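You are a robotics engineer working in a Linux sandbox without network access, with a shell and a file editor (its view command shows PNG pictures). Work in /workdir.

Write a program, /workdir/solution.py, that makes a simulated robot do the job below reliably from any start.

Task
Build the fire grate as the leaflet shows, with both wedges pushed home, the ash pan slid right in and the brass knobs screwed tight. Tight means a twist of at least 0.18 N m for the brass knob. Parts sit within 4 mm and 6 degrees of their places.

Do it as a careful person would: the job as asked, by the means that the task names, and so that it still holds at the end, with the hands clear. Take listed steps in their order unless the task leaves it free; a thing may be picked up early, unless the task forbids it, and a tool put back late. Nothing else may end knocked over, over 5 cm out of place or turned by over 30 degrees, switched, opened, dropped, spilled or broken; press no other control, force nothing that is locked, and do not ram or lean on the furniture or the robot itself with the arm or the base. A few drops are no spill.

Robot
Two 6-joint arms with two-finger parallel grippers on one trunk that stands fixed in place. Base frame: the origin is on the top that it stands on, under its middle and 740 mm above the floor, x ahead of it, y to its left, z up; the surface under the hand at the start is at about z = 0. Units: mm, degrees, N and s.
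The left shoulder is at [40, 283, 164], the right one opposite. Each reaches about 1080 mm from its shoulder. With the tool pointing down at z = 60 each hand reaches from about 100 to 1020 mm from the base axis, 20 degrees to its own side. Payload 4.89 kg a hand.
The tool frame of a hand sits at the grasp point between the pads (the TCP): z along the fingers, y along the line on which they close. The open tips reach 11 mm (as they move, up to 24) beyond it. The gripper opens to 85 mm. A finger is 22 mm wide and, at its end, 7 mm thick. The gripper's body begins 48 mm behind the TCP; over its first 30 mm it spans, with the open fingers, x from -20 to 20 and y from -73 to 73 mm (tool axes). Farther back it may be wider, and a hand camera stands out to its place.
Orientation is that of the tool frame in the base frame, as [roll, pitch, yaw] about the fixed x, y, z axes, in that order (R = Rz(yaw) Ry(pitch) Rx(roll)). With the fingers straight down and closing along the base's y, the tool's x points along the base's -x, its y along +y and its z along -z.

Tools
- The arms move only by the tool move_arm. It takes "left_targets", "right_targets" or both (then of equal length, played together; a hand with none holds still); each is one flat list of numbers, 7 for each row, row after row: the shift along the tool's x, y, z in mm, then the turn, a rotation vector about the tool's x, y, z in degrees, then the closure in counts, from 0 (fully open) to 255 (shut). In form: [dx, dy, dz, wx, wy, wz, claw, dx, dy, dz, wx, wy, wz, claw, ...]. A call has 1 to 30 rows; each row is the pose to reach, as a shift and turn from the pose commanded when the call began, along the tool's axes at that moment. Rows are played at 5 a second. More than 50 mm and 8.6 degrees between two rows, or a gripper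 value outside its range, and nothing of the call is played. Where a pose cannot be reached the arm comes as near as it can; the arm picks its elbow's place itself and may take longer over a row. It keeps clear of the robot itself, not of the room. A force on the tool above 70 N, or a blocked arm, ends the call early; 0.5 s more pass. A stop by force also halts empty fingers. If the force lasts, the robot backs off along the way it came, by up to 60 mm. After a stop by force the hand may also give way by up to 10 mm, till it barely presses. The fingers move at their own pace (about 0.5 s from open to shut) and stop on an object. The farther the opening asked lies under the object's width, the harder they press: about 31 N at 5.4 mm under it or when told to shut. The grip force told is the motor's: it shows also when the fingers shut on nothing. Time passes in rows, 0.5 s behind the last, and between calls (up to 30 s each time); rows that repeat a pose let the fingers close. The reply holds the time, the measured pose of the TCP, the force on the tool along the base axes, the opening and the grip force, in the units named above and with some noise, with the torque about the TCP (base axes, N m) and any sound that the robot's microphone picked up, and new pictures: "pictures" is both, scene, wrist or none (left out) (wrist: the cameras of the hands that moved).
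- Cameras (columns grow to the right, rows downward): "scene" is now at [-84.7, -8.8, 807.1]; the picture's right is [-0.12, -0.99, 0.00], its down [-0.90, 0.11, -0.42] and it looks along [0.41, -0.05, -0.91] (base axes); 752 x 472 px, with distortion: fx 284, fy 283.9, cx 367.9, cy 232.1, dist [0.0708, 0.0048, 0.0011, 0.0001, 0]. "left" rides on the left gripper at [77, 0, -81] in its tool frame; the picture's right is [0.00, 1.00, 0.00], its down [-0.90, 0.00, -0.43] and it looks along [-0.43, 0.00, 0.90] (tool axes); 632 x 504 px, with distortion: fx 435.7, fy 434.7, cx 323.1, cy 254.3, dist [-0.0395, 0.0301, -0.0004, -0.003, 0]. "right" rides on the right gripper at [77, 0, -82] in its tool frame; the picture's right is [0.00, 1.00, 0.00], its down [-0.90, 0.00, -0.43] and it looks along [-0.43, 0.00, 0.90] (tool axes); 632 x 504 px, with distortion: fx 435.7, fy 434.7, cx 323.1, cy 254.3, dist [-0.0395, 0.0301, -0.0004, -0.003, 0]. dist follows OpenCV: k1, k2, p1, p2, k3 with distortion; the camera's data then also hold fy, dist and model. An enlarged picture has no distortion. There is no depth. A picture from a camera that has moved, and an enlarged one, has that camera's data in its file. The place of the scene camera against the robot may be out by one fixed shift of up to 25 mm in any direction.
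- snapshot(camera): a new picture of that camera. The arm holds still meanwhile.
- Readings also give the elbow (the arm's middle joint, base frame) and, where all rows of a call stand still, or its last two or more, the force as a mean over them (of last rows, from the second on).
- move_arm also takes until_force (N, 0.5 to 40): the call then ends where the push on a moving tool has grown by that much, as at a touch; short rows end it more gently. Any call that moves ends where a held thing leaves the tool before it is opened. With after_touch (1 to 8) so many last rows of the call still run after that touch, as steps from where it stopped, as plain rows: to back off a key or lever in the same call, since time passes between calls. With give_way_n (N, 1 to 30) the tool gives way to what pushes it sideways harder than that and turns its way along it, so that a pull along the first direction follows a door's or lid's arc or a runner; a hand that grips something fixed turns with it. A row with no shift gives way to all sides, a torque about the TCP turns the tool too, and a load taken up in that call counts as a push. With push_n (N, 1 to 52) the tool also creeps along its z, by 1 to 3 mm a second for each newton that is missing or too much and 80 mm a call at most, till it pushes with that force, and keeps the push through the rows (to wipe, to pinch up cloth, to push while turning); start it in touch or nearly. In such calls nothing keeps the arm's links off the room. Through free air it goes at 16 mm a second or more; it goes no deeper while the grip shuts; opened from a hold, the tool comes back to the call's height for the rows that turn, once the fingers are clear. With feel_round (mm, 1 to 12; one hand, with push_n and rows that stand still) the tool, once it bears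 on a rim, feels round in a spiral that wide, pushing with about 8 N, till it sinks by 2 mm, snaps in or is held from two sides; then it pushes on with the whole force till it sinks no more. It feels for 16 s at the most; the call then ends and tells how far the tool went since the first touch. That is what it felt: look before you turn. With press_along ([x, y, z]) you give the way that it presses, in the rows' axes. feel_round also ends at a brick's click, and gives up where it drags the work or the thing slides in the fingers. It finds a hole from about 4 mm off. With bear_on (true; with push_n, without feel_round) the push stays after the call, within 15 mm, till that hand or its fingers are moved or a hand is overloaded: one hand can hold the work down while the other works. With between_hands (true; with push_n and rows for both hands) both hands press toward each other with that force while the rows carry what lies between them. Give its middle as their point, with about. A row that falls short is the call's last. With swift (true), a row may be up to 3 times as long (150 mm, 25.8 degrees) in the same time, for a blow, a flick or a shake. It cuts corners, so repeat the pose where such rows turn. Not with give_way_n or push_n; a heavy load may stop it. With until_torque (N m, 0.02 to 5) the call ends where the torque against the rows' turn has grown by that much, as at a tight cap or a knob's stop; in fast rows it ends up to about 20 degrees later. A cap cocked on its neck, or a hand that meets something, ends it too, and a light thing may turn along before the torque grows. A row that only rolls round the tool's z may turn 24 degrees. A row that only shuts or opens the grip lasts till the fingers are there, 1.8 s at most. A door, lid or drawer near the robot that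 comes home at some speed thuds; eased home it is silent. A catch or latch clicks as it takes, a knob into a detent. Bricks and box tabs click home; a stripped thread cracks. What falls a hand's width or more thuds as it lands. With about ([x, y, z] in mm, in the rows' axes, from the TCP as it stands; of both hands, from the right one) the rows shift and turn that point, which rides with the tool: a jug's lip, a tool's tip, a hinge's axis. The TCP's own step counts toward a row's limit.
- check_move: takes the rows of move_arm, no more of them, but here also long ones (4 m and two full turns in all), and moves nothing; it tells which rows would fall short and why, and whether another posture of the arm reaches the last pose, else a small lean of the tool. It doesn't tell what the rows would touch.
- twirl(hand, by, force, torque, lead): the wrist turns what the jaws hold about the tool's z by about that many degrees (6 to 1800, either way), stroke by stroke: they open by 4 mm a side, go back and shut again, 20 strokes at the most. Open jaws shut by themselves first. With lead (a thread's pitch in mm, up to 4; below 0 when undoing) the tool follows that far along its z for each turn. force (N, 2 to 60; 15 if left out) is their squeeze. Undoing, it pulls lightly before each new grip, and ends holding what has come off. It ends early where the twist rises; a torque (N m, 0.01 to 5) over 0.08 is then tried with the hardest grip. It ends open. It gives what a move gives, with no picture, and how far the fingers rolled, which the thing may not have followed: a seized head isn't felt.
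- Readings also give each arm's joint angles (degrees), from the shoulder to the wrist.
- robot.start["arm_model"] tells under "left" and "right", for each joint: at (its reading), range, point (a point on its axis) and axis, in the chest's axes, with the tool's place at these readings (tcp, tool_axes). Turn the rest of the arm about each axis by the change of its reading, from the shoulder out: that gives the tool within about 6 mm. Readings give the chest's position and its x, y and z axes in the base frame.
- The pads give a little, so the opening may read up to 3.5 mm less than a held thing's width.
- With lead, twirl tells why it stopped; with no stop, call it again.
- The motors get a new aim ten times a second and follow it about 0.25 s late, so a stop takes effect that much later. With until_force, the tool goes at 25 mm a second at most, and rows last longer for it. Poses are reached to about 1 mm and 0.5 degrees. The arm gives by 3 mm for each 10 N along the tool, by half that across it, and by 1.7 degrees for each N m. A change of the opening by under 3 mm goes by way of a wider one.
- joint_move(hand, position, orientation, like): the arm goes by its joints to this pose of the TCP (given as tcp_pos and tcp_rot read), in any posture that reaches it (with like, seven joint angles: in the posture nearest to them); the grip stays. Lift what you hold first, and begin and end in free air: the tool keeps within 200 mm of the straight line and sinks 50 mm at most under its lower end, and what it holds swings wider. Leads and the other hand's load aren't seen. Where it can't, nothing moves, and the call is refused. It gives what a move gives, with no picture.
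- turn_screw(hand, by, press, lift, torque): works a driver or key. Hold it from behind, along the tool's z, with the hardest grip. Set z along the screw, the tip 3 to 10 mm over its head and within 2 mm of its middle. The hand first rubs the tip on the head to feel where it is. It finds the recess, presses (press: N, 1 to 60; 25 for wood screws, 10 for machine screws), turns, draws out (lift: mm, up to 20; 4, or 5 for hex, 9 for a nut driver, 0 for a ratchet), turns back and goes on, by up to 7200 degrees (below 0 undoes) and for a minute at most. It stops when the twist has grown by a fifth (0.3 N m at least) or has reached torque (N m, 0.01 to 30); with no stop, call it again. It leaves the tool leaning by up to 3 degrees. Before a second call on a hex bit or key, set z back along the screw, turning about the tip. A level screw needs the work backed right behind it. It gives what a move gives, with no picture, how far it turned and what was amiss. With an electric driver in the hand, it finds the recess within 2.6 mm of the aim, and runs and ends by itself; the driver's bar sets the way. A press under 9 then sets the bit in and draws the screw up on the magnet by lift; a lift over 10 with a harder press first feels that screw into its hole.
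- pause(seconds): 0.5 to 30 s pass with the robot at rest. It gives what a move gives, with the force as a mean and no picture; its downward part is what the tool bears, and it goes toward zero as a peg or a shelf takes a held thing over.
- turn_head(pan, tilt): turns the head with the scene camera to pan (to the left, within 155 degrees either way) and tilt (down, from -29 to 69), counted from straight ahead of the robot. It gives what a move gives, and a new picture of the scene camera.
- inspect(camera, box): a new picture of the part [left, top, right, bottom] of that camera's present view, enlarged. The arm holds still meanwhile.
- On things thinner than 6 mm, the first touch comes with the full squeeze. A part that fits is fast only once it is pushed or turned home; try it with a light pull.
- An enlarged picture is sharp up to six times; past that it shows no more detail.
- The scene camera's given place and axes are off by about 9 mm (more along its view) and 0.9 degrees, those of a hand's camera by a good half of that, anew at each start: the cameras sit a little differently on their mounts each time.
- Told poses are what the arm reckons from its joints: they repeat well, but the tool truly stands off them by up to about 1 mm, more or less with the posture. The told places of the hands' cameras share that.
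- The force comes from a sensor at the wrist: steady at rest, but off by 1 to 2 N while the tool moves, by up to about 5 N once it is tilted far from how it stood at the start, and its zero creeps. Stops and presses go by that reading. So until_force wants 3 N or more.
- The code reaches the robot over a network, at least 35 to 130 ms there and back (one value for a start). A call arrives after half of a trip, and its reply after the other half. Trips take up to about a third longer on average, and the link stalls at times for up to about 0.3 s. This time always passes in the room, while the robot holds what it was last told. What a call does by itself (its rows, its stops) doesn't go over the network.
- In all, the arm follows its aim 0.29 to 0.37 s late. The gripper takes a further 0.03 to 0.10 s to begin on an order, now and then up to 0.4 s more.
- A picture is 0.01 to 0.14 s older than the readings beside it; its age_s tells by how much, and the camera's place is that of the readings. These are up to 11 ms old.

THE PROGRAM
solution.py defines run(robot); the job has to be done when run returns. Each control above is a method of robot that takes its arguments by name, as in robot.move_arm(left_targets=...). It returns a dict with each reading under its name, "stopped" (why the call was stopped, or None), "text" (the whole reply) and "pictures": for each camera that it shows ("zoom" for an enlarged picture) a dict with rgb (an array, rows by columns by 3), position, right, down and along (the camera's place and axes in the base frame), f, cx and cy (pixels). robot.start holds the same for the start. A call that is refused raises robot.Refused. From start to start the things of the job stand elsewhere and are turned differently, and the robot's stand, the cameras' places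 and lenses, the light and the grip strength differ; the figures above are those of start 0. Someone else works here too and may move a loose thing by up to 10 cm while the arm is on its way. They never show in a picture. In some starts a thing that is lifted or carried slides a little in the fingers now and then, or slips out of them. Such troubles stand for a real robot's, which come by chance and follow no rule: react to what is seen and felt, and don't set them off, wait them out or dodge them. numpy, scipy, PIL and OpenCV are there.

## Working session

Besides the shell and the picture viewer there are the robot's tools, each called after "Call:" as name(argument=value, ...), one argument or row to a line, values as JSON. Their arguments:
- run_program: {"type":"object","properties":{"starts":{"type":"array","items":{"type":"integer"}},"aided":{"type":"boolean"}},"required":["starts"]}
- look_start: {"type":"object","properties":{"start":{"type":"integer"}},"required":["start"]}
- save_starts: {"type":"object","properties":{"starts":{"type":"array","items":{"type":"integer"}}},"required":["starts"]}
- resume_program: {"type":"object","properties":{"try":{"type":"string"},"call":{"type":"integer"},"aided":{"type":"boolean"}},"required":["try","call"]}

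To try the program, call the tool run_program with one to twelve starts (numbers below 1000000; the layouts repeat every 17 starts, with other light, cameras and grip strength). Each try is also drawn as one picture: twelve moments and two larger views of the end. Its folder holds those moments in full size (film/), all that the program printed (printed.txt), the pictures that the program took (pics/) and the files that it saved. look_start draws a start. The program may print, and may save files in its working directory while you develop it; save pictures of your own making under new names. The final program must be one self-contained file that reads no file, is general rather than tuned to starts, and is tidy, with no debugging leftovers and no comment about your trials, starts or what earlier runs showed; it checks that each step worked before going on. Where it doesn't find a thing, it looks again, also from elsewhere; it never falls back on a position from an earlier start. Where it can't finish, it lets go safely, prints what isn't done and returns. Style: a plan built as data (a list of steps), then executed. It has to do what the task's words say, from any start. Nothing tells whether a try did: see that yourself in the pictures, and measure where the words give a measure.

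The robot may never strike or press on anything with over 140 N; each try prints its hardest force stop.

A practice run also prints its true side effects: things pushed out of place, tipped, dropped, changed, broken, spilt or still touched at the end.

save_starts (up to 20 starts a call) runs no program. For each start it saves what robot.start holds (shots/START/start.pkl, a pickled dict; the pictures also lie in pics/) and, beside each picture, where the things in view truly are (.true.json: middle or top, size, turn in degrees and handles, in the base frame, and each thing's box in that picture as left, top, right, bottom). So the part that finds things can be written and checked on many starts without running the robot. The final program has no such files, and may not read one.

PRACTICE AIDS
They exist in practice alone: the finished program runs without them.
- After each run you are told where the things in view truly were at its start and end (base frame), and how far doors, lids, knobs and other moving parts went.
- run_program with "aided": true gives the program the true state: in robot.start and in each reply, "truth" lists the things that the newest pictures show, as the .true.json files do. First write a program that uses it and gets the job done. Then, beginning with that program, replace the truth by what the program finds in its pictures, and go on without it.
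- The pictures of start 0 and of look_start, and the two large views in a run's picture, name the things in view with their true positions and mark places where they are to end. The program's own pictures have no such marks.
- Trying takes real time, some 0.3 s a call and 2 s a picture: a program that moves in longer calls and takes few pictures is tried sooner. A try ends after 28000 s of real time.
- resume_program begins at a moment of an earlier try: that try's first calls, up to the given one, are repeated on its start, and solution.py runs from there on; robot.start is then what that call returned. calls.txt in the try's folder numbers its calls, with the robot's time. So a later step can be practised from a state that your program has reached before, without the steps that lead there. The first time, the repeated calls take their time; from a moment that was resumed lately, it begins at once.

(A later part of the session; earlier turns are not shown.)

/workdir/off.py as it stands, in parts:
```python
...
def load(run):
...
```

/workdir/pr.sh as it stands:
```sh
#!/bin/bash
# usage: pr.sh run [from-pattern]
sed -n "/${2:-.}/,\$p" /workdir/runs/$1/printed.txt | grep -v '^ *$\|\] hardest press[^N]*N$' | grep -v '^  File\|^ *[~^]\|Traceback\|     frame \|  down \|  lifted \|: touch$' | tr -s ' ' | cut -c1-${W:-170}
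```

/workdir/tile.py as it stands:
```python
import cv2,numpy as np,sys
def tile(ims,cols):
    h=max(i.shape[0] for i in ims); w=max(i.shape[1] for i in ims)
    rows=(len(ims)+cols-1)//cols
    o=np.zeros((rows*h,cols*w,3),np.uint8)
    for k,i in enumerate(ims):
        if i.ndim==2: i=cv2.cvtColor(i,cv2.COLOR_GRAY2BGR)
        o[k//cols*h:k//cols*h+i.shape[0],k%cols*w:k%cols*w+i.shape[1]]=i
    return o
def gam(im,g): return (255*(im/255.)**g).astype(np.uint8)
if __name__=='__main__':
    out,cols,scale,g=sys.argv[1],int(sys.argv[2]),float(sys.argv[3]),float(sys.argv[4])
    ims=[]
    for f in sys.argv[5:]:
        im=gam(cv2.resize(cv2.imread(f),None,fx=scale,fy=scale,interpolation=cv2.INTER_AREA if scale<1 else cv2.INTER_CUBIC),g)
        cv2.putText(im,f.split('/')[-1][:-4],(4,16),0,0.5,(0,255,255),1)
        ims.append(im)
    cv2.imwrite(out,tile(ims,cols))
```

```bash
cd /workdir; cat src/f_rig.py src/g_survey.py
```

```text
# ---------------------------------------------------------------------------
# The robot: readings, clearance, paths and pictures
# ---------------------------------------------------------------------------

ROOMY = 30.0
ROW_MM, ROW_DEGREES, CALL_ROWS = 45.0, 7.8, 22
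LINK_MARGIN, OWN_ARM_MARGIN, OTHER_ARM_MARGIN = 8.0, 32.0, 28.0
BASE_MARGIN = 22.0


class Trouble(Exception):
    """Something went otherwise than planned."""


def camera_pose(picture):
    u, _, v = np.linalg.svd(np.c_[picture["right"], picture["down"], picture["along"]])
    return pose(picture["position"], u @ v)


def between(A, B, share):
    return A @ twist(share * untwist(inv(A) @ B))


def raised(T, mm):
    return shift(z=mm) @ T


def ball_gap(a, b):
    return (cdist(a[:, :3], b[:, :3]) - a[:, 3:] - b[:, 3]).min()


class Posture:
    """An arm with its tool at T; `load` is a kind of thing and its pose in the tool's axes."""

    def __init__(self, arm, T, opening, load=None):
        self.q = arm.kinematics.joints(T)
        self.gripper = gripper(T, opening)
        self.bodies = [self.gripper] + ([Body(load[0], T @ load[1])] if load else [])
        self.balls = np.full((1, 4), -1e4) if self.q is None else arm.kinematics.balls(self.q, T)

    @cached_property
    def dots(self):
        """The gripper, and then any load, as balls of no size."""
        return [np.pad(carry(b.T, b.shape.cloud[thinned(len(b.shape.cloud), 200)]), ((0, 0), (0, 1))) for b in self.bodies]

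    @cached_property
    def whole(self):
        """All that the other arm has to keep off, as balls; it may come nearer to a load than to the hand."""
        balls = self.balls + np.outer(BALL_LINKS == 0, (0, 0, 0, BASE_MARGIN))
        return np.vstack([balls, self.dots[0], *(dots - (0, 0, 0, 12) for dots in self.dots[1:])])


class Arm(Body):
    def __init__(self, hand, start):
        super().__init__("arm", np.eye(4))
        root = np.add(start["chest position"], start["arm_model"][hand]["point"][0])
        self.hand, self.side, self.kinematics = hand, np.sign(root[1]), Kinematics(hand, root)
        self.read(start)
        self.aim, self.jaws, self.held, self.other = self.T, OPEN, None, None
        self.nominal_mount = inv(self.T) @ camera_pose(start["pictures"][hand])
        self.mount = Body("mount", self.nominal_mount)

    def read(self, reply):
        position, angles, self.force, self.torque, self.opening = (
            np.array(reply[f"{self.hand}_{key}"], float)
            for key in ("tcp_pos", "tcp_rot", "contact_force", "wrist_torque", "opening"))
        self.local = pose(position, Rotation.from_euler("xyz", angles, degrees=True).as_matrix())

    def posture(self, T=None):
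        """The arm with its present grip, where it is or at T."""
        load = self.held and (self.held.kind, self.held.local)
        return Posture(self, self.T if T is None else T, max(self.opening, self.jaws), load)

    @cached_property
    def stands(self):
        """Postures to wait in, the best first; the later ones swing the shoulder out of the way."""
        places = ((2, 460, 410), (-25, 460, 410), (2, 330, 640), (30, 330, 640), (60, 330, 560), (-40, 260, 720),
                  (-75, 380, 500), (-110, 380, 500), (100, 260, 720))
        return [Posture(self, self.kinematics.from_polar((*place, 0, 90, 0)), OPEN) for place in places]

    @property
    def base(self):
        return self.stands[0].whole[:FIXED_BALLS]


class Rig:
    def __init__(self, robot):
        self.robot = robot
        self.arms = [Arm(hand, robot.start) for hand in HANDS]
        self.arms[0].other, self.arms[1].other = self.arms[::-1]
        self.head = Body("mount", camera_pose(robot.start["pictures"]["scene"]))
        self.overview = self.view(robot.start["pictures"]["scene"], None)
        self.bodies = [Body("mast", np.eye(4))]
        self.wall = math.inf

    def call(self, name, **arguments):
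        try:
            reply = getattr(self.robot, name)(**arguments)
        except self.robot.Refused as refusal:
            raise Trouble(f"{name} was refused: {refusal}") from refusal
        for arm in self.arms:
            if f"{arm.hand}_tcp_pos" in reply:
                arm.read(reply)
        return reply

    # Clearance

    def clearance(self, posture, other, ignore=(), limit=ROOMY):
        """The room in mm around a posture, less the margins; `other` holds the balls of the other arm."""
        if posture.q is None:
            return -ROOMY
        balls, dots, whole = posture.balls, np.vstack(posture.dots), posture.whole
        moving = balls[BALL_LINKS > 0]
        room = min(limit, 5 * (np.minimum(posture.q - JOINT_LOW, JOINT_HIGH - posture.q).min() - 2),
                   self.wall - (whole[FIXED_BALLS:, 1] + whole[FIXED_BALLS:, 3].clip(0)).max() - LINK_MARGIN,
                   (moving[:, 2] - moving[:, 3]).min() - LINK_MARGIN,
                   ball_gap(dots, balls[BALL_LINKS < 6]) - LINK_MARGIN,
                   ball_gap(np.r_[posture.dots[0], balls[BALL_LINKS > 4]], balls[BALL_LINKS < 3]) - OWN_ARM_MARGIN,
                   ball_gap(whole, other) - OTHER_ARM_MARGIN)
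        for body in self.bodies:
            if room > 0 and body not in ignore and body.on not in self.arms:
                room = min(separation(mine, body, room) for mine in posture.bodies)
                near = moving[np.linalg.norm(moving[:, :3] - body.middle, axis=1) < body.shape.radius + 110]
                if len(near):
                    local = carry(inv(body.T), near[:, :3])
                    distance = np.maximum(body.shape.distance(local), np.linalg.norm(
                        (np.abs(local - body.shape.middle) - body.shape.half).clip(0), axis=1))
                    room = min(room, (distance - near[:, 3]).min() - LINK_MARGIN)
        return room

    def withdrawn(self, arm, most):
        """The tool's pose once it is drawn back along the fingers as far as the arm has room."""
        other, loose = arm.other.posture().balls, [body for body in self.bodies if body.kind not in SCREENS]
        poses = [arm.aim @ shift(z=-back) for back in range(0, most + 1, 5)]
        least = min(0.0, self.clearance(arm.posture(poses[0]), other, loose)) - 5
        return list(takewhile(lambda T: self.clearance(arm.posture(T), other, loose) > least, poses))[-1]

    # Paths

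    def leg_is_clear(self, arm, other, a, b, margin):
        distance, angle = gap(arm.kinematics.from_polar(a), arm.kinematics.from_polar(b))
        length, done = max(distance + 3 * angle, 4 * np.abs(b - a)[[0, 3, 4, 5]].max(), 1.0), 0.0
        while True:
            room = self.clearance(arm.posture(arm.kinematics.from_polar(a + (b - a) * done / length)), other)
            if room < margin or done == length:
                return room >= margin
            done = min(length, done + max(room, 5.0))

    def route(self, arm, goal, other):
        """A clear path to the goal past a posture of the other arm, or None."""
        first, last = (min(12.0, self.clearance(arm.posture(T), other.whole) - 1.0) for T in (arm.aim, goal))
        if last <= -1:
            return None
        a, b = arm.kinematics.polar(arm.aim), arm.kinematics.polar(goal)
        up, rng = np.eye(6)[2], np.random.default_rng(0)
        hub = np.array([25, 430, 380, 0, 90, (a[5] + b[5]) / 2])
        level = [[a + up * max(0, height - a[2]), b + up * max(0, height - b[2])]
                 for height in (min(a[2], b[2]), *(max(a[2], b[2]) + np.arange(0, 200, 30)))]
        roundabout = [[end + rng.uniform(0, 1, 6) * rng.integers(0, 2, 6) * (hub - end)
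                       + rng.normal(size=6) * (8, 50, 40, 0, 0, 25) * n / 100 for end in (a, b)] for n in range(150)]
        for margin, ways in ((22.0, level), (max(2.0, min(first, last)), level + roundabout)):
            for p, q in ways:
                legs = (a, p, first), (p, q, margin), (q, b, last)
                if all(self.leg_is_clear(arm, other.whole, *leg) for leg in legs[::2] + legs[1:2]):
                    return [arm.kinematics.from_polar(c) for leg in legs for c in np.linspace(*leg[:2], 25)]
        return None

    def stands_clear_of(self, arm, postures):
        """The arm's waiting postures that leave room for these postures of the other one."""
        for stand in arm.stands:
            if (all(ball_gap(p.whole, stand.whole) > OTHER_ARM_MARGIN + 1 for p in postures)
                    and self.clearance(stand, arm.other.base) > 5):
                yield stand

    def travel(self, arm, goal, later=()):
        """Goes through free air to the goal. The other arm first makes way for that and for the later postures."""
        for _ in range(3):
            for stand in self.stands_clear_of(arm.other, [arm.posture(goal), *later]):
                path = self.route(arm, goal, stand)
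                if path and self.reach(arm.other, stand.gripper.T):
                    return self.follow(arm, path)
            here, home = (arm.kinematics.polar(T) for T in (arm.aim, arm.stands[0].gripper.T))
            stops = [here + (home - here) * share * (1, 1, rise, 1, 1, 0) for share in (0.6, 0.3, 1) for rise in (1, 0.3)]
            if not any(self.reach(arm, arm.kinematics.from_polar(stop)) for stop in stops):
                break
        raise Trouble(f"there is no clear way for the {arm.hand} arm")

    def reach(self, arm, goal):
        """Goes to the goal if the way is clear while the other arm stays. True if it is there."""
        if sum(gap(arm.T, goal)) < 4:
            return True
        path = self.route(arm, goal, arm.other.posture())
        if path:
            self.follow(arm, path)
        return path is not None

    def park(self, arm):
        if not self.reach(arm, arm.stands[0].gripper.T):
            self.travel(arm, arm.stands[0].gripper.T)

    def follow(self, arm, path, pace=1.0):
        """Plays a path that starts and ends gently, and checks that the arm got there."""
        path = [arm.aim, *path]
        effort = np.cumsum([0] + [max(np.divide(gap(A, B), (ROW_MM, ROW_DEGREES))) + 1e-9
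                                  for A, B in zip(path, path[1:])])
        speeds = [1.0]
        while sum(speeds) * pace < effort[-1] or len(speeds) < 2:
            speeds = [min(1.0, 0.4 * (i + 1), 0.3 * (len(speeds) - i + 1)) for i in range(len(speeds) + 1)]
        marks = np.interp(np.cumsum(speeds[:-1]) / sum(speeds) * effort[-1], effort, np.arange(len(path)))
        rows = [between(path[int(m)], path[int(m) + 1], m % 1) for m in marks] + [path[-1]] * 2
        for chunk in np.array_split(rows, math.ceil(len(rows) / CALL_ROWS)):
            stopped = self.play(arm, chunk)["stopped"]
            distance, angle = gap(arm.T, chunk[-1])
            if stopped or distance > 8 or angle > 3:
                raise Trouble(f"the {arm.hand} arm ended {distance:.0f} mm short ({stopped or 'no stop was told'})")

    def play(self, arm, poses, **options):
        rows = [float(v) for T in poses for v in (*untwist(inv(arm.aim) @ T), round(255 * (1 - arm.jaws / OPEN)))]
        far = gap(arm.aim, poses[-1])[0] > 120
        reply = self.call("move_arm", **{f"{arm.hand}_targets": rows}, **options)
        unsure = far or reply["stopped"] or "push_n" in options or gap(arm.T, poses[-1])[0] > 3
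        arm.aim = arm.T if unsure else between(poses[-1], arm.T, 0.4)
        return reply

    def touch(self, arm, goal, force, step=3.0):
        """Moves straight toward the goal until the push grows by the force. True if it did."""
        distance, angle = gap(arm.aim, goal)
        count = int(np.clip(max(distance / step, angle / 5), 1, 28)) + 1
        poses = [between(arm.aim, goal, (i + 1) / count) for i in range(count)]
        return bool(self.play(arm, poses, until_force=force)["stopped"])

    def set_jaws(self, arm, opening):
        arm.jaws = min(opening, OPEN)
        self.play(arm, [arm.aim] * 2)

    # Pictures

    def view(self, picture, arm):
        tool = np.eye(4)
        if arm:
            tool = pose(arm.T[:3, 3], (camera_pose(picture) @ inv(arm.nominal_mount))[:3, :3])
        postures = [each.posture() for each in self.arms]
        return View(picture, tool, arm.mount if arm else self.head, np.vstack([p.balls for p in postures]),
                    [p.gripper for p in postures])

    def snap(self, arm):
        return self.view(self.call("snapshot", camera=arm.hand)["pictures"][arm.hand], arm)

    def zoom(self, point, width, arm=None):
        """An enlarged picture, from the head or a hand, that is about `width` mm wide at the point."""
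        camera, T = (arm.hand, arm.T @ arm.mount.T) if arm else ("scene", self.head.T)
        lens = self.robot.start["pictures"][camera]
        size, local = np.array(lens["rgb"].shape[1::-1]), carry(inv(T), point)
        half = size / 2 * np.clip(width * lens["f"] / np.linalg.norm(local) / size[0], 1 / 6, 1)
        centre = np.clip(lens["f"] * local[:2] / local[2] + (lens["cx"], lens["cy"]), half, size - half)
        frame = [int(v) for v in (*(centre - half), *(centre + half))]
        return self.view(self.call("inspect", camera=camera, box=frame)["pictures"]["zoom"], arm)

    def aim_camera(self, arm, point, bearings, dip, distance, postures=()):
        """Points a hand's camera at a point along about one of the bearings, clear of the other arm's postures."""
        present = arm.other.posture()
        other = np.vstack([p.whole for p in (present, *postures)])
        screens = [body for body in self.bodies if body.kind in SCREENS]
        choices = sorted(product(range(-90, 91, 15), (0, -15, 15, -30), (1, 0.8, 1.25), bearings),
                         key=lambda c: abs(c[0]) + 2 * abs(c[1]) + 100 * abs(c[2] - 1))
        for swerve, lean, scale, bearing in choices:
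            camera = (pose(point) @ turn(Z, bearing + swerve + 90) @ turn(X, 90 + max(20, dip + lean))
                      @ shift(z=-distance * scale))
            goal = camera @ inv(arm.nominal_mount)
            posture = arm.posture(goal)
            ray = np.pad(np.linspace(point, camera[:3, 3], 20)[2:-2], ((0, 0), (0, 1)))
            if (ball_gap(ray, np.r_[posture.balls, present.balls]) > 10 and self.clearance(posture, other) > 15
                    and all(body.shape.nearest(carry(inv(body.T), ray[:, :3]), 10) >= 10 for body in screens)
                    and self.reach(arm, goal)):
                return True
        return False

    def look_at(self, arm, point, bearing, dip=65, distance=400):
        """A picture of a point from about the given direction, or None if the hand has no such view."""
        return self.snap(arm) if self.aim_camera(arm, point, [bearing], dip, distance) else None


# ---------------------------------------------------------------------------
# Looking over the table
# ---------------------------------------------------------------------------

ON_TABLE = {"pan": 1, "keeper": 1, "plain rail": 1, "twisted rail": 1, "bar": 7, "knob": 2, "wedge": 2}
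PARTS = {"fireback": 1, "post": 2, **ON_TABLE}
LAID_OUT = {"fireback holder": 1, "post holder": 1, **ON_TABLE}
WALL_GAP = 8.0
# Spots on the hand's own half of the table (from the table's middle), each with the bearing to look along.
SURVEY_ROUNDS = ([(-200, 170, -160), (-130, 340, 135), (-30, 470, 90), (210, 340, 10)],
                 [(200, 480, 70), (30, 280, 0), (-150, 500, 120), (-280, 250, 170), (-200, 0, -130)])


class Bench(Rig):
    """The rig, and what it knows of the things on the table."""

    def __init__(self, robot):
        super().__init__(robot)
        self.table = Body("table", shift(350))
        self.leaflet = Body("leaflet", shift(550))
        self.frame = Body("frame", shift(350))
        self.lost, self.haunts = [], []
        self.searches = 0

    def parts(self, kind=None):
        return [body for body in self.bodies if body.kind in PARTS and kind in (None, body.kind)]

    # The first look round

    def survey(self):
        close_views, views = self.get_bearings(), self.head_views()
        self.fit_furniture([self.overview, *views])
        for spots in SURVEY_ROUNDS:
            views += self.hand_views(spots)
            chart = Chart(views, self.table, self.bodies)
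            found = [body for kind, count in LAID_OUT.items() for body in chart.find(kind, count)]
            fine_tune(close_views + views, [self.frame, *found], self.bodies + found)
            self.fit_furniture([self.overview, *views])
            missing = Counter(PARTS) - Counter(body.kind for body in found)
            if not missing:
                break
        for body in found:
            body.put(body.T @ turn(Z, 180 * (body.kind == "fireback" and body.T[0, 1] < 0)))
        self.bodies += found
        self.lost = [Body(kind, self.table.T) for kind in missing.elements()]
        self.search_table(views)

    def get_bearings(self):
        """Finds the table, the leaflet and the frame. Returns the views of the frame that calibrate the cameras."""
        for body in (self.leaflet, self.table):
            scan(sights_of([self.overview], [body], self.bodies), sliding(body, 200, 8), 9, 25000)
            self.bodies += [body] * (body is self.leaflet)
        self.place_wall(doubt=30)
        for arm in self.arms:
            self.park(arm)
        self.bodies.append(self.frame)
        for swerve in (0, 30, -30):
            self.frame.local = self.find_frame()
            bearings = np.add((90, 0, -90, -180), swerve)
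            left, right = (self.circle(arm, self.frame.middle, arm.side * bearings, 65) for arm in self.arms)
            views = [self.zoom(self.frame.middle, 520), *left, *right]
            if min(len(left), len(right)) > 1 and calibrate(views, self.frame) > 0.7:
                return views
            self.head.local = camera_pose(self.robot.start["pictures"]["scene"])
            for arm in self.arms:
                arm.mount.local = arm.nominal_mount
        raise Trouble("the cameras do not agree on the frame")

    def fit_furniture(self, views):
        for body in (self.leaflet, self.table):
            scan(sights_of(views, [body], self.bodies), sliding(body, 60, 3), 5, 2000)
            adjust(sights_of(views, [body], self.bodies), [sliding(body, 10, 2)], (6, 4, 3, 2))
            if support(sights_of(views, [body], self.bodies)) < 0.35:
                raise Trouble(f"the {body.kind} was not found")
        self.place_wall(doubt=0)

    def place_wall(self, doubt):
        self.wall = carry(self.table.T, self.table.shape.half * Y)[1] + WALL_GAP - doubt

    def find_frame(self):
        middle = self.table.T[:3, 3]
        for arm in (None, *self.arms):
            view, trials = self.look_at(arm, middle, 0, distance=480) if arm else self.zoom(middle, 750), []
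            for yaw in range(0, 360, 90) if view else ():
                frame = Body("frame", pose(middle) @ turn(Z, yaw))
                scan(sights_of([view], [frame]), sliding(frame, 200, 50), 10, 20000)
                level = frame.T
                adjust(sights_of([view], [frame]), [Slack(frame, (8, 8, 15, 1, 1, 3))], (8, 6, 4, 3, 2, 1.5))
                trials.append((support(sights_of([view], [frame])), yaw, level))
            print('   frame', [round(t[0], 2) for t in trials])  #DBG
            if arm:
                self.park(arm)
            if trials and max(trials)[0] > 0.7:
                return max(trials)[2]
        raise Trouble("the frame was not found")

    def head_views(self):
        return [self.zoom(carry(self.table.T, (x, y, 0)), 900) for x in (190, -170) for y in (-270, 270)]

    def hand_views(self, spots):
        views = []
        for arm in self.arms:
            views += [self.look_at(arm, carry(self.table.T, (x, arm.side * y, 0)), arm.side * bearing)
                      for x, y, bearing in spots]
            self.park(arm)
        return list(filter(None, views))

    def circle(self, arm, spot, bearings, dip):
        """A hand's pictures of one spot from several sides."""
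        views = [self.look_at(arm, spot, bearing, dip, 340) for bearing in bearings]
        self.park(arm)
        return list(filter(None, views))

    # Looking again

    def lose(self, part):
        part.put(part.T)
        self.bodies.remove(part)
        self.lost.append(part)

    def has_moved(self, body, views):
        """Whether the views show that a body is not where it is thought to be."""
        double = Body(body.kind, body.T)
        sights = sights_of(views, [double], [other for other in self.bodies if other is not body])
        if not well_seen(sights) or sum(s.matches()[1] for s in sights) < 5 * body.shape.radius / body.shape.spacing:
            return False
        share = settle(sights, floating(double, 2, 3))
        if share < 0.65 or drift(double, body.T) > 5: print('   doubt', body.kind, body.middle.round(), round(share, 2), round(drift(double, body.T), 1))  #DBG
        return share < (0.45 if body.on is self.frame else 0.55) or drift(double, body.T) > 8

    def refind_frame(self, views):
        before = self.frame.local
        scan(sights_of(views, [self.frame], self.bodies), sliding(self.frame, 120, 45), 9, 20000)
        if refit(views, [self.frame], self.bodies, 5, 3) < BORNE_OUT:
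            self.frame.local = before

    def refind_leaflet(self):
        views, double = [self.zoom(self.leaflet.middle, 1000)], Body("leaflet", self.leaflet.T)
        others = [body for body in self.bodies if body is not self.leaflet]
        scan(sights_of(views, [double], others), sliding(double, 120, 35), 8, 15000)
        adjust(sights_of(views, [double], others), [sliding(double, 10, 2)], (6, 4, 3, 2))
        print('   leaflet', [round(support(sights_of(views, [b], others)), 2) for b in (self.leaflet, double)], round(drift(double, self.leaflet.T)))  #DBG
        if support(sights_of(views, [double], others)) > max(0.4, support(sights_of(views, [self.leaflet], others)) + 0.1):
            self.leaflet.local = double.T

    def search(self, views):
        """Checks the known things against the views, and looks in them for the lost ones."""
        if self.has_moved(self.frame, views):
            self.refind_frame(views)
        for part in self.parts():
            if part.on not in self.arms and self.has_moved(part, views):
                self.lose(part)
        self.dump('search', views)  #DBG
        for part in sorted(self.lost, key=lambda part: -part.shape.radius) * min(2, len(self.lost)):
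            kind, likely = part.kind, [body.T for body in (part, *self.haunts) if body.kind == part.kind]
            found = part in self.lost and Clues(views, self.table, self.bodies, kind == "knob").find(kind, likely)
            if found:
                self.lost.remove(part)
                self.bodies.append(found)

    def search_around(self, point):
        """Searches one spot, from other sides each time."""
        self.searches += 1
        spot, bearings = np.r_[point[:2], 30], np.arange(90, -200, -120) + 45 * self.searches % 120
        near, far = sorted(self.arms, key=lambda arm: -arm.side * spot[1])
        views = self.circle(near, spot, near.side * bearings, 60) + self.circle(far, spot, far.side * bearings[1:], 60)
        self.search([self.zoom(spot, 560), *views])

    def search_table(self, views):
        """Follows up what views of the whole table leave unexplained, until nothing is lost."""
        for spot in Clues(views, self.table, self.bodies).spots(6) if self.lost else ():
            if self.lost:
                self.search_around(spot)

    def take_stock(self, spot):
        """Looks at what lies around a spot, and farther afield while anything is lost."""
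        self.refind_leaflet()
        self.search_around(spot)
        for part in list(self.lost):
            if part in self.lost and math.dist(part.middle[:2], spot[:2]) > 80:
                self.search_around(part.middle)
        if self.lost:
            self.search_table(self.head_views() + self.hand_views(sum(SURVEY_ROUNDS, [])))
```

```bash
cd /workdir; cat off.py | head -80; python3 - <<'E'
import pickle, numpy as np
np.set_printoptions(suppress=True, precision=1, linewidth=200)
f=open('runs/020_start35/log.pkl','rb')
L=[]
while True:
    try: L.append(pickle.load(f))
    except EOFError: break
for n,name,kw,r in L:
    if 476<=n<=488:
        print(n,name,{k:v for k,v in kw.items() if 'targets' not in k}, r.get('right_tcp_pos'), r.get('right_tcp_rot'), r.get('right_contact_force'), r.get('right_wrist_torque'), r.get('right_opening'), r.get('right_joint angles'))
        if n in (482,483): print(np.array(kw['right_targets']).reshape(-1,7)) if 'right_targets' in kw else print('left')
        if n==483: print(r['text'])
E
```

```text
import pickle,sys,time,glob,os
for f in sorted(glob.glob('/workdir/src/[a-w]_*.py')): exec(compile(open(f).read(),f,'exec'))
from tile import tile,gam
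np.set_printoptions(suppress=True,precision=2,linewidth=170)
M0=twist([77,0,-81,-20,-20,88.38])
KIN={h:Kinematics(h,(60,420*(1 if h=='left' else -1),164)) for h in HANDS}
def told(p):
    u,_,w=np.linalg.svd(np.c_[p['right'],p['down'],p['along']]); return pose(p['position'],u@w)
def load(run):
    L=pickle.load(open(f'/workdir/runs/{run}/log.pkl','rb'))
    mounts={h:Body('mount',M0.copy()) for h in HANDS}; mounts['scene']=Body('mount',told(L[0]['pic']))
    st=pickle.load(open(f'/workdir/shots/{run.split("start")[1]}/start.pkl','rb'))
    V=[]
    for l in L:
        both=l.get('both') or {h:pose(st[h+'_tcp_pos'])@DOWN for h in HANDS}
        balls=np.vstack([KIN[h].balls(KIN[h].joints(both[h]),both[h]) for h in HANDS])
        gs=[Body('gripper',both[h]) for h in HANDS]
        for g in gs: g.shape=gripper_shape(85)
        tool=np.eye(4) if l['cam']=='scene' else pose(l['tcp'][:3,3],told(l['pic'])[:3,:3]@M0[:3,:3].T)
        v=View(l['pic'],tool,mounts[l['cam']],balls,gs); v.tag=l['tag']; v.cam=l['cam']; v.told=told(l['pic']); V.append(v)
    return V,mounts
def draw(v,bodies,g=.7,screens=None):
    im=gam(v.rgb[...,::-1],g).copy(); m=v.clear.copy()
    for b in v.grippers: v.paint(m,b.shape.solids,b.T,0)
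    im[cv2.morphologyEx(m,cv2.MORPH_GRADIENT,np.ones((2,2)))>0]=(255,0,255)
    for s in sights_of([v],bodies,bodies if screens is None else screens):
        uv,_,_,ok=s.project()
        for q,o in zip(uv[ok],s.outline[ok]): cv2.circle(im,tuple(int(round(a*16)) for a in q),14,(0,0,255) if o else (0,255,0),-1,cv2.LINE_AA,4)
    return im
def xyy(T): return np.r_[T[:2,3],heading(T[:3,0])]
def loadcal(s):
    V,M=load(f'006_start{s}'); m,F=pickle.load(open('/workdir/cal.pkl','rb'))[s]
    for k in M: M[k].local=m[k]
    return V,M,Body('frame',F)
def ray(v,u,w): return v.T[:3,3],unit(v.T[:3,:3]@np.r_[((u,w)-v.centre)/v.focal,1])
def tri(*o):
    A=np.zeros((3,3));b=np.zeros(3)
    for n,u,w in o:
        c,d=ray(n,u,w); P=np.eye(3)-np.outer(d,d); A+=P; b+=P@c
    return np.linalg.solve(A,b)
def on(v,u,w,ax=2,val=0):
    c,d=ray(v,u,w); return c+d*(val-c[ax])/d[ax]
import json
class Dummy:
    class Refused(Exception): pass
    def __init__(s,start): s.start=start
def start_of(run):
    p=f'/workdir/runs/{run}/start.pkl'
    return pickle.load(open(p if os.path.exists(p) else f'/workdir/shots/{run.split("start")[1]}/start.pkl','rb'))
def pic(path):
    d=json.load(open(path[:-4]+'.json')); d['rgb']=cv2.imread(path)[...,::-1].copy(); return d
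def pic_views(job,run,lo,hi):
    V=[]
    for f in sorted(glob.glob(f'/workdir/runs/{run}/pics/*.png'))[3:][lo:hi]:
        p=pic(f); cam=f.split('_')[-1][:-4]
        for a in job.arms: a.local=camera_pose(p)@inv(a.nominal_mount) if a.hand==cam else a.stands[0].gripper.T
        V.append(job.view(p,{a.hand:a for a in job.arms}.get(cam))); V[-1].cam=cam
    return V
RESUME,LAST=None,99
exec(compile(open('/workdir/src/y_dev.py').read(),'y_dev','exec')); np.set_printoptions(precision=1)
def job_at(run,ck=0,cls=None,robot=None):
    c=pickle.load(open(f'/workdir/runs/{run}/ck{ck if isinstance(ck,str) else "%02d"%ck}.pkl','rb')); job=(cls or Job)(robot or Dummy(start_of(run)),PLAN)
    load_state(job,c); return job
def why(self,p,other,ignore=()):
    if p.q is None: return 'reach'
    balls,dots,whole=p.balls,np.vstack(p.dots),p.whole; moving=balls[BALL_LINKS>0]; m=np.minimum(p.q-JOINT_LOW,JOINT_HIGH-p.q)
    r={'joint%d'%m.argmin():5*(m.min()-2),'wall':self.wall-(whole[6:,1]+whole[6:,3]).max()-LINK_MARGIN,'table':(moving[:,2]-moving[:,3]).min()-LINK_MARGIN,
       'wrist':ball_gap(dots,balls[BALL_LINKS<6])-LINK_MARGIN,'own':ball_gap(np.r_[p.dots[0],balls[BALL_LINKS>4]],balls[BALL_LINKS<3])-OWN_ARM_MARGIN,'other':ball_gap(whole,other)-OTHER_ARM_MARGIN}
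    for i,b in enumerate(self.bodies):
        if b not in ignore and b.on not in self.arms:
            r[b.kind+str(i)]=min(separation(x,b,30) for x in p.bodies); l=carry(inv(b.T),moving[:,:3])
            r['link-'+b.kind+str(i)]=(np.maximum(b.shape.distance(l),np.linalg.norm((np.abs(l-b.shape.middle)-b.shape.half).clip(0),axis=1))-moving[:,3]).min()-LINK_MARGIN
    k=min(r,key=r.get); return '%s:%.0f'%(k,r[k])
def load_views(d):
    V=[]
    for png,f,c,clear,T,gs in d:
        G=[Body('gripper',g) for g,o in gs]
        for g,(_,o) in zip(G,gs): g.shape=gripper_shape(round(o))
        v=View(dict(rgb=cv2.imdecode(png,1),f=f[0],fy=f[1],cx=c[0],cy=c[1]),T,Body('mount',np.eye(4)),[],G); v.clear=np.unpackbits(clear).reshape(v.clear.shape); V.append(v)
    return V
476 move_arm {} [125.6, -279.9, 57.1] [175.6, -44.5, -77.1] [-1.9, 1.1, -1.3] [-0.28, -0.23, 0.19] 20.1 [56.1, -7.4, 0.0, 146.5, 102.2, 117.2, -35.8]
477 move_arm {'until_force': 6} [128.9, -309.3, 27.7] [175.6, -44.5, -77.1] [-1.9, 1.0, -0.7] [-0.22, -0.22, 0.2] 20.1 [51.8, -5.9, 0.0, 153.1, 112.1, 119.7, -39.7]
478 move_arm {} [128.8, -309.2, 28.1] [175.7, -44.5, -77.1] [-2.9, 0.7, 1.4] [-0.15, -0.23, 0.16] 11.9 [51.9, -6.0, 0.0, 153.1, 112.0, 119.7, -39.6]
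479 move_arm {'until_force': 16} [128.5, -309.7, 39.7] [175.4, -44.5, -76.9] [-1.6, 2.1, -3.6] [-0.21, -0.17, 0.13] 11.9 [51.9, -8.8, 0.0, 152.2, 108.3, 119.6, -39.8]
480 snapshot {'camera': 'right'} None None None None None None
481 inspect {'camera': 'scene', 'box': [421, 228, 572, 323]} None None None None None None
482 move_arm {} [342.5, -290.2, 132.9] [-169.6, -23.4, -155.2] [-1.5, -1.0, -2.7] [0.18, -0.29, 0.02] 11.9 [11.7, -6.2, 0.0, 126.9, 100.1, 105.4, -12.5]
[[   1.3  -10.8  -14.3    0.4   -0.8    2.3  255. ]
 [   4.3  -32.7  -42.7    1.2   -2.5    6.7  255. ]
 [   8.8  -60.6  -77.7    2.1   -4.6   12.3  255. ]
 [  14.   -88.9 -112.1    2.8   -6.6   17.8  255. ]
 [  20.1 -117.7 -146.1    3.5   -8.7   23.3  255. ]
 [  27.  -146.9 -179.6    4.1  -10.8   28.7  255. ]
 [  34.7 -176.5 -212.6    4.5  -12.9   34.   255. ]
 [  43.2 -206.4 -245.     4.9  -15.    39.3  255. ]
 [  53.  -227.8 -250.1    2.8  -16.    44.2  255. ]
 [  63.4 -230.9 -207.2   -3.9  -15.2   48.3  255. ]
 [  72.1 -229.7 -166.7  -10.7  -14.6   52.5  255. ]
 [  78.9 -225.1 -128.9  -17.5  -14.3   56.6  255. ]
 [  83.6 -217.8  -94.2  -24.2  -14.1   60.8  255. ]
 [  86.3 -208.6  -62.5  -31.   -14.2   65.1  255. ]]
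483 move_arm {} [292.4, -379.2, 27.6] [172.2, -29.2, 167.0] [0.7, -1.7, 2.5] [0.07, -0.24, -0.11] 11.9 [-26.2, -3.4, 0.0, 143.6, 110.1, 88.8, -11.5]
[[  7.2 -12.3  27.1  -5.6   1.8   5.3 255. ]
 [ 14.5 -21.1  52.4 -11.1   3.2  10.7 255. ]
 [ 21.3 -27.2  76.2 -16.5   4.3  16.2 255. ]
 [ 27.1 -31.1  98.3 -22.    5.2  21.7 255. ]
 [ 31.6 -33.1 118.8 -27.5   5.8  27.2 255. ]
 [ 34.6 -33.8 137.7 -32.9   6.1  32.7 255. ]
 [ 36.1 -33.7 154.9 -38.4   6.2  38.3 255. ]
 [ 37.9 -31.8 159.8 -43.2   7.5  43.7 255. ]
 [ 44.4 -26.6 133.4 -45.9  13.3  48.4 255. ]
 [ 50.4 -22.7 109.2 -47.8  18.9  52.6 255. ]
 [ 54.4 -20.6  92.9 -48.8  22.8  55.3 255. ]
 [ 56.4 -19.6  84.6 -49.2  24.7  56.6 255. ]
 [ 56.4 -19.6  84.6 -49.2  24.7  56.6 255. ]]
time: 985.4
left_tcp_pos: [513.9, 270.1, 332.4]
left_tcp_rot: [-179.9, 0.1, 177.8]
left_contact_force: [0.4, -0.4, -0.6]
left_wrist_torque: [0.07, 0.08, 0.0]
left_opening: 85.3
left_finger_force: 0.1
left_joint angles: [1.9, -4.5, 0.0, 96.5, 92.1, 89.9, -0.3]
left_elbow: [26.0, 413.9, 588.0]
right_tcp_pos: [292.4, -379.2, 27.6]
right_tcp_rot: [172.2, -29.2, 167.0]
right_contact_force: [0.7, -1.7, 2.5]
right_wrist_torque: [0.07, -0.24, -0.11]
right_opening: 11.9
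right_finger_force: 38.9
right_joint angles: [-26.2, -3.4, 0.0, 143.6, 110.1, 88.8, -11.5]
right_elbow: [40.1, -402.9, 588.1]
right joints allow a turn about the tool's z of: [180.0, -160.0]
chest position: [0.1, 0.1, 164.0]
chest axes: [[1.0, 0.0, 0.0], [0.0, 1.0, 0.0], [0.0, 0.0, 1.0]]
head pan, tilt: [-3.5, 65.3]
stops so far: 1, the hardest at 70 N
stopped in row 9 (right hand): the force on the tool passed its limit at 70 N (the readings are from after the stop); the commanded pose is now the measured one
484 move_arm {} [292.5, -379.2, 27.5] [172.4, -29.4, 166.9] [-0.5, -0.9, 1.5] [0.05, -0.31, -0.15] 11.9 [-26.1, -3.2, 0.0, 143.5, 109.9, 88.9, -11.3]
485 move_arm {} [291.9, -379.0, 27.9] [172.5, -29.5, 166.9] [-1.3, -0.6, 5.1] [0.09, -0.16, -0.15] 19.7 [-26.0, -3.3, 0.0, 143.5, 109.8, 88.9, -11.2]
486 move_arm {} [327.3, -398.4, 96.6] [172.4, -29.4, 166.9] [-1.7, -0.7, 1.6] [0.08, -0.31, -0.11] 19.7 [-26.3, -7.0, 0.0, 132.9, 95.6, 89.0, -11.5]
487 move_arm {} [327.3, -398.4, 96.6] [172.4, -29.4, 166.9] [-2.0, -0.4, 1.2] [0.06, -0.32, -0.11] 85.3 [-26.3, -7.0, 0.0, 132.9, 95.6, 89.0, -11.5]
488 move_arm {} [515.2, -270.2, 331.7] [179.7, -0.2, -178.0] [-2.2, 0.5, -0.2] [-0.11, -0.32, -0.02] 85.3 [1.8, -4.2, 0.0, 96.2, 91.8, 89.7, -0.2]
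```

View /workdir/runs/020_start35/o0481_grip.jpg

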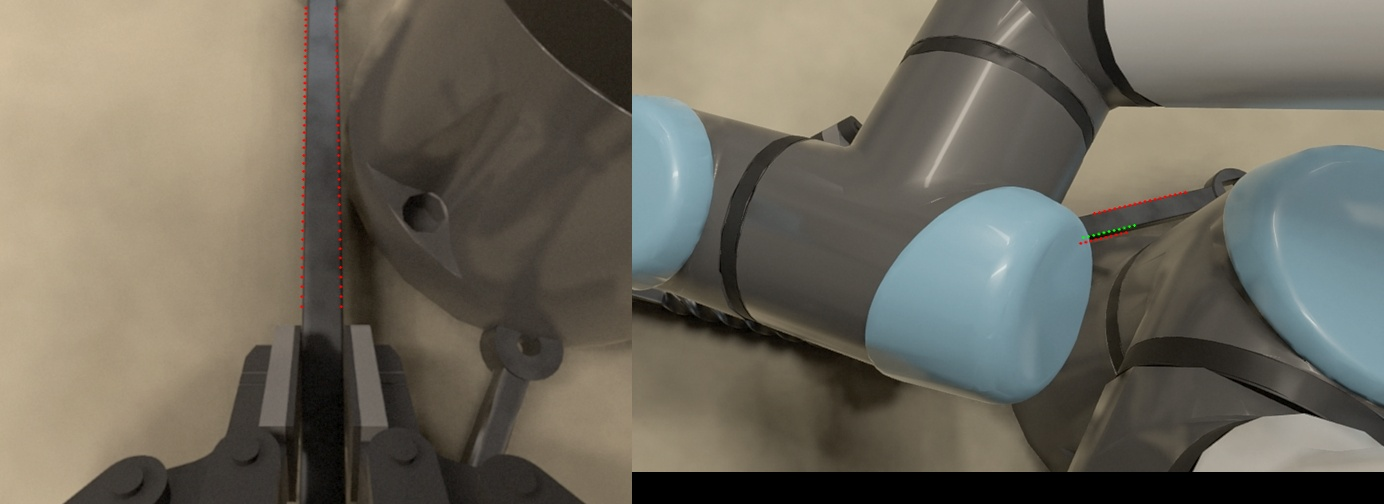

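```bash
cd /workdir; W=200 ./pr.sh 020_start45 'CK 08 ' | awk '/CK 10 /{exit} {print}' | head -80; ls runs/020_start45/o02* | tr '\n' ' '
```

```text
CK 08 left wedge in call 234 t 461.1 cpu 52
 move wedge [ 370. -228. 0.] right at [-7.1 0. 28.1] z [ 0.3 0. -1. ] open 27.4 cost 2.8
 look 236 0.94 [-0.1 0.5 0. 0. 0. -0.3]
 grip 247 [0.78, 0.73] [-0. -0. -0.3 0.1 0.4 -0.1]
 wedge caught 249 0 F [ 1.1 0.7 -1.5] M [ 8. 12. -2.] w 13.9
 grip 253 [0.79, 0.76] [-0. -0. -0.1 0.1 0.1 -0.1]
 wedge caught 255 0.9 F [ 1.4 1.5 -1.5] M [-2. 16. -2.] w 13.9
 grip 259 [0.84, 0.78] [-0. -0. -0. 0.1 -0. -0.1]
 wedge caught 261 -0.9 F [ 1.2 1.9 -1.3] M [-8. 13. -3.] w 13.9
 grip 265 [0.84, 0.79] [ 0.2 -0. -0.1 0.1 0. -0.1]
 wedge caught 267 1.8 F [ 1.1 1.6 -1.2] M [-2. 13. -2.] w 13.9
 grip 271 [0.83, 0.75] [-0.3 0. 0.3 0.1 -0.3 0. ]
 wedge caught 273 -1.8 F [ 1.2 1.3 -1.6] M [ 1. 14. -2.] w 13.9
Trouble: the wedge does not go in
 @ 274 perform/start_wedge 
CK 08_274 left wedge in call 274 t 518.2 cpu 57
 leaflet [0.61, 0.79] 3
 move wedge [ 369. -227. 0.] right at [-7.1 0. 28.2] z [ 0.3 0. -1. ] open 27.4 cost 2.7
 look 300 0.96 [ 0.4 0.1 -0. -0. -0. -0.6]
 grip 311 [0.78, 0.73] [-0.3 0.1 0.6 0.1 1.8 -0.1]
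 crept 321 13.3 13.3 False F [ 1.2 0.4 -1. ] M [-9. 19. -6.] w 13.9
 seat 327 [0.9, 0.99] [ 2.7 0.2 0. 0. -0. 0. ]
CK 09 left wedge home call 329 t 631.4 cpu 63
 move wedge [375. 95. 66.] left at [-2. 0. 27.6] z [ 0. 0. -1.] open 35.4 cost 1.5
 seat 335 [0.88, 0.97] [ 2.5 0.2 0. 0. -0. 0.2]
 crept 340 0.7 0.5 False F [0.4 2. 0. ] M [-5. 5. -1.] w 13.9
 seat 346 [0.88, 0.96] [ 3.2 0.5 0. 0. -0. -0.1]
runs/020_start45/o0201_grip.jpg runs/020_start45/o0210_seat.jpg runs/020_start45/o0213_look.jpg runs/020_start45/o0223_grip.jpg runs/020_start45/o0232_seat.jpg runs/020_start45/o0236_look.jpg runs/020_start45/o0247_grip.jpg runs/020_start45/o0253_grip.jpg runs/020_start45/o0259_grip.jpg runs/020_start45/o0265_grip.jpg runs/020_start45/o0271_grip.jpg 
```

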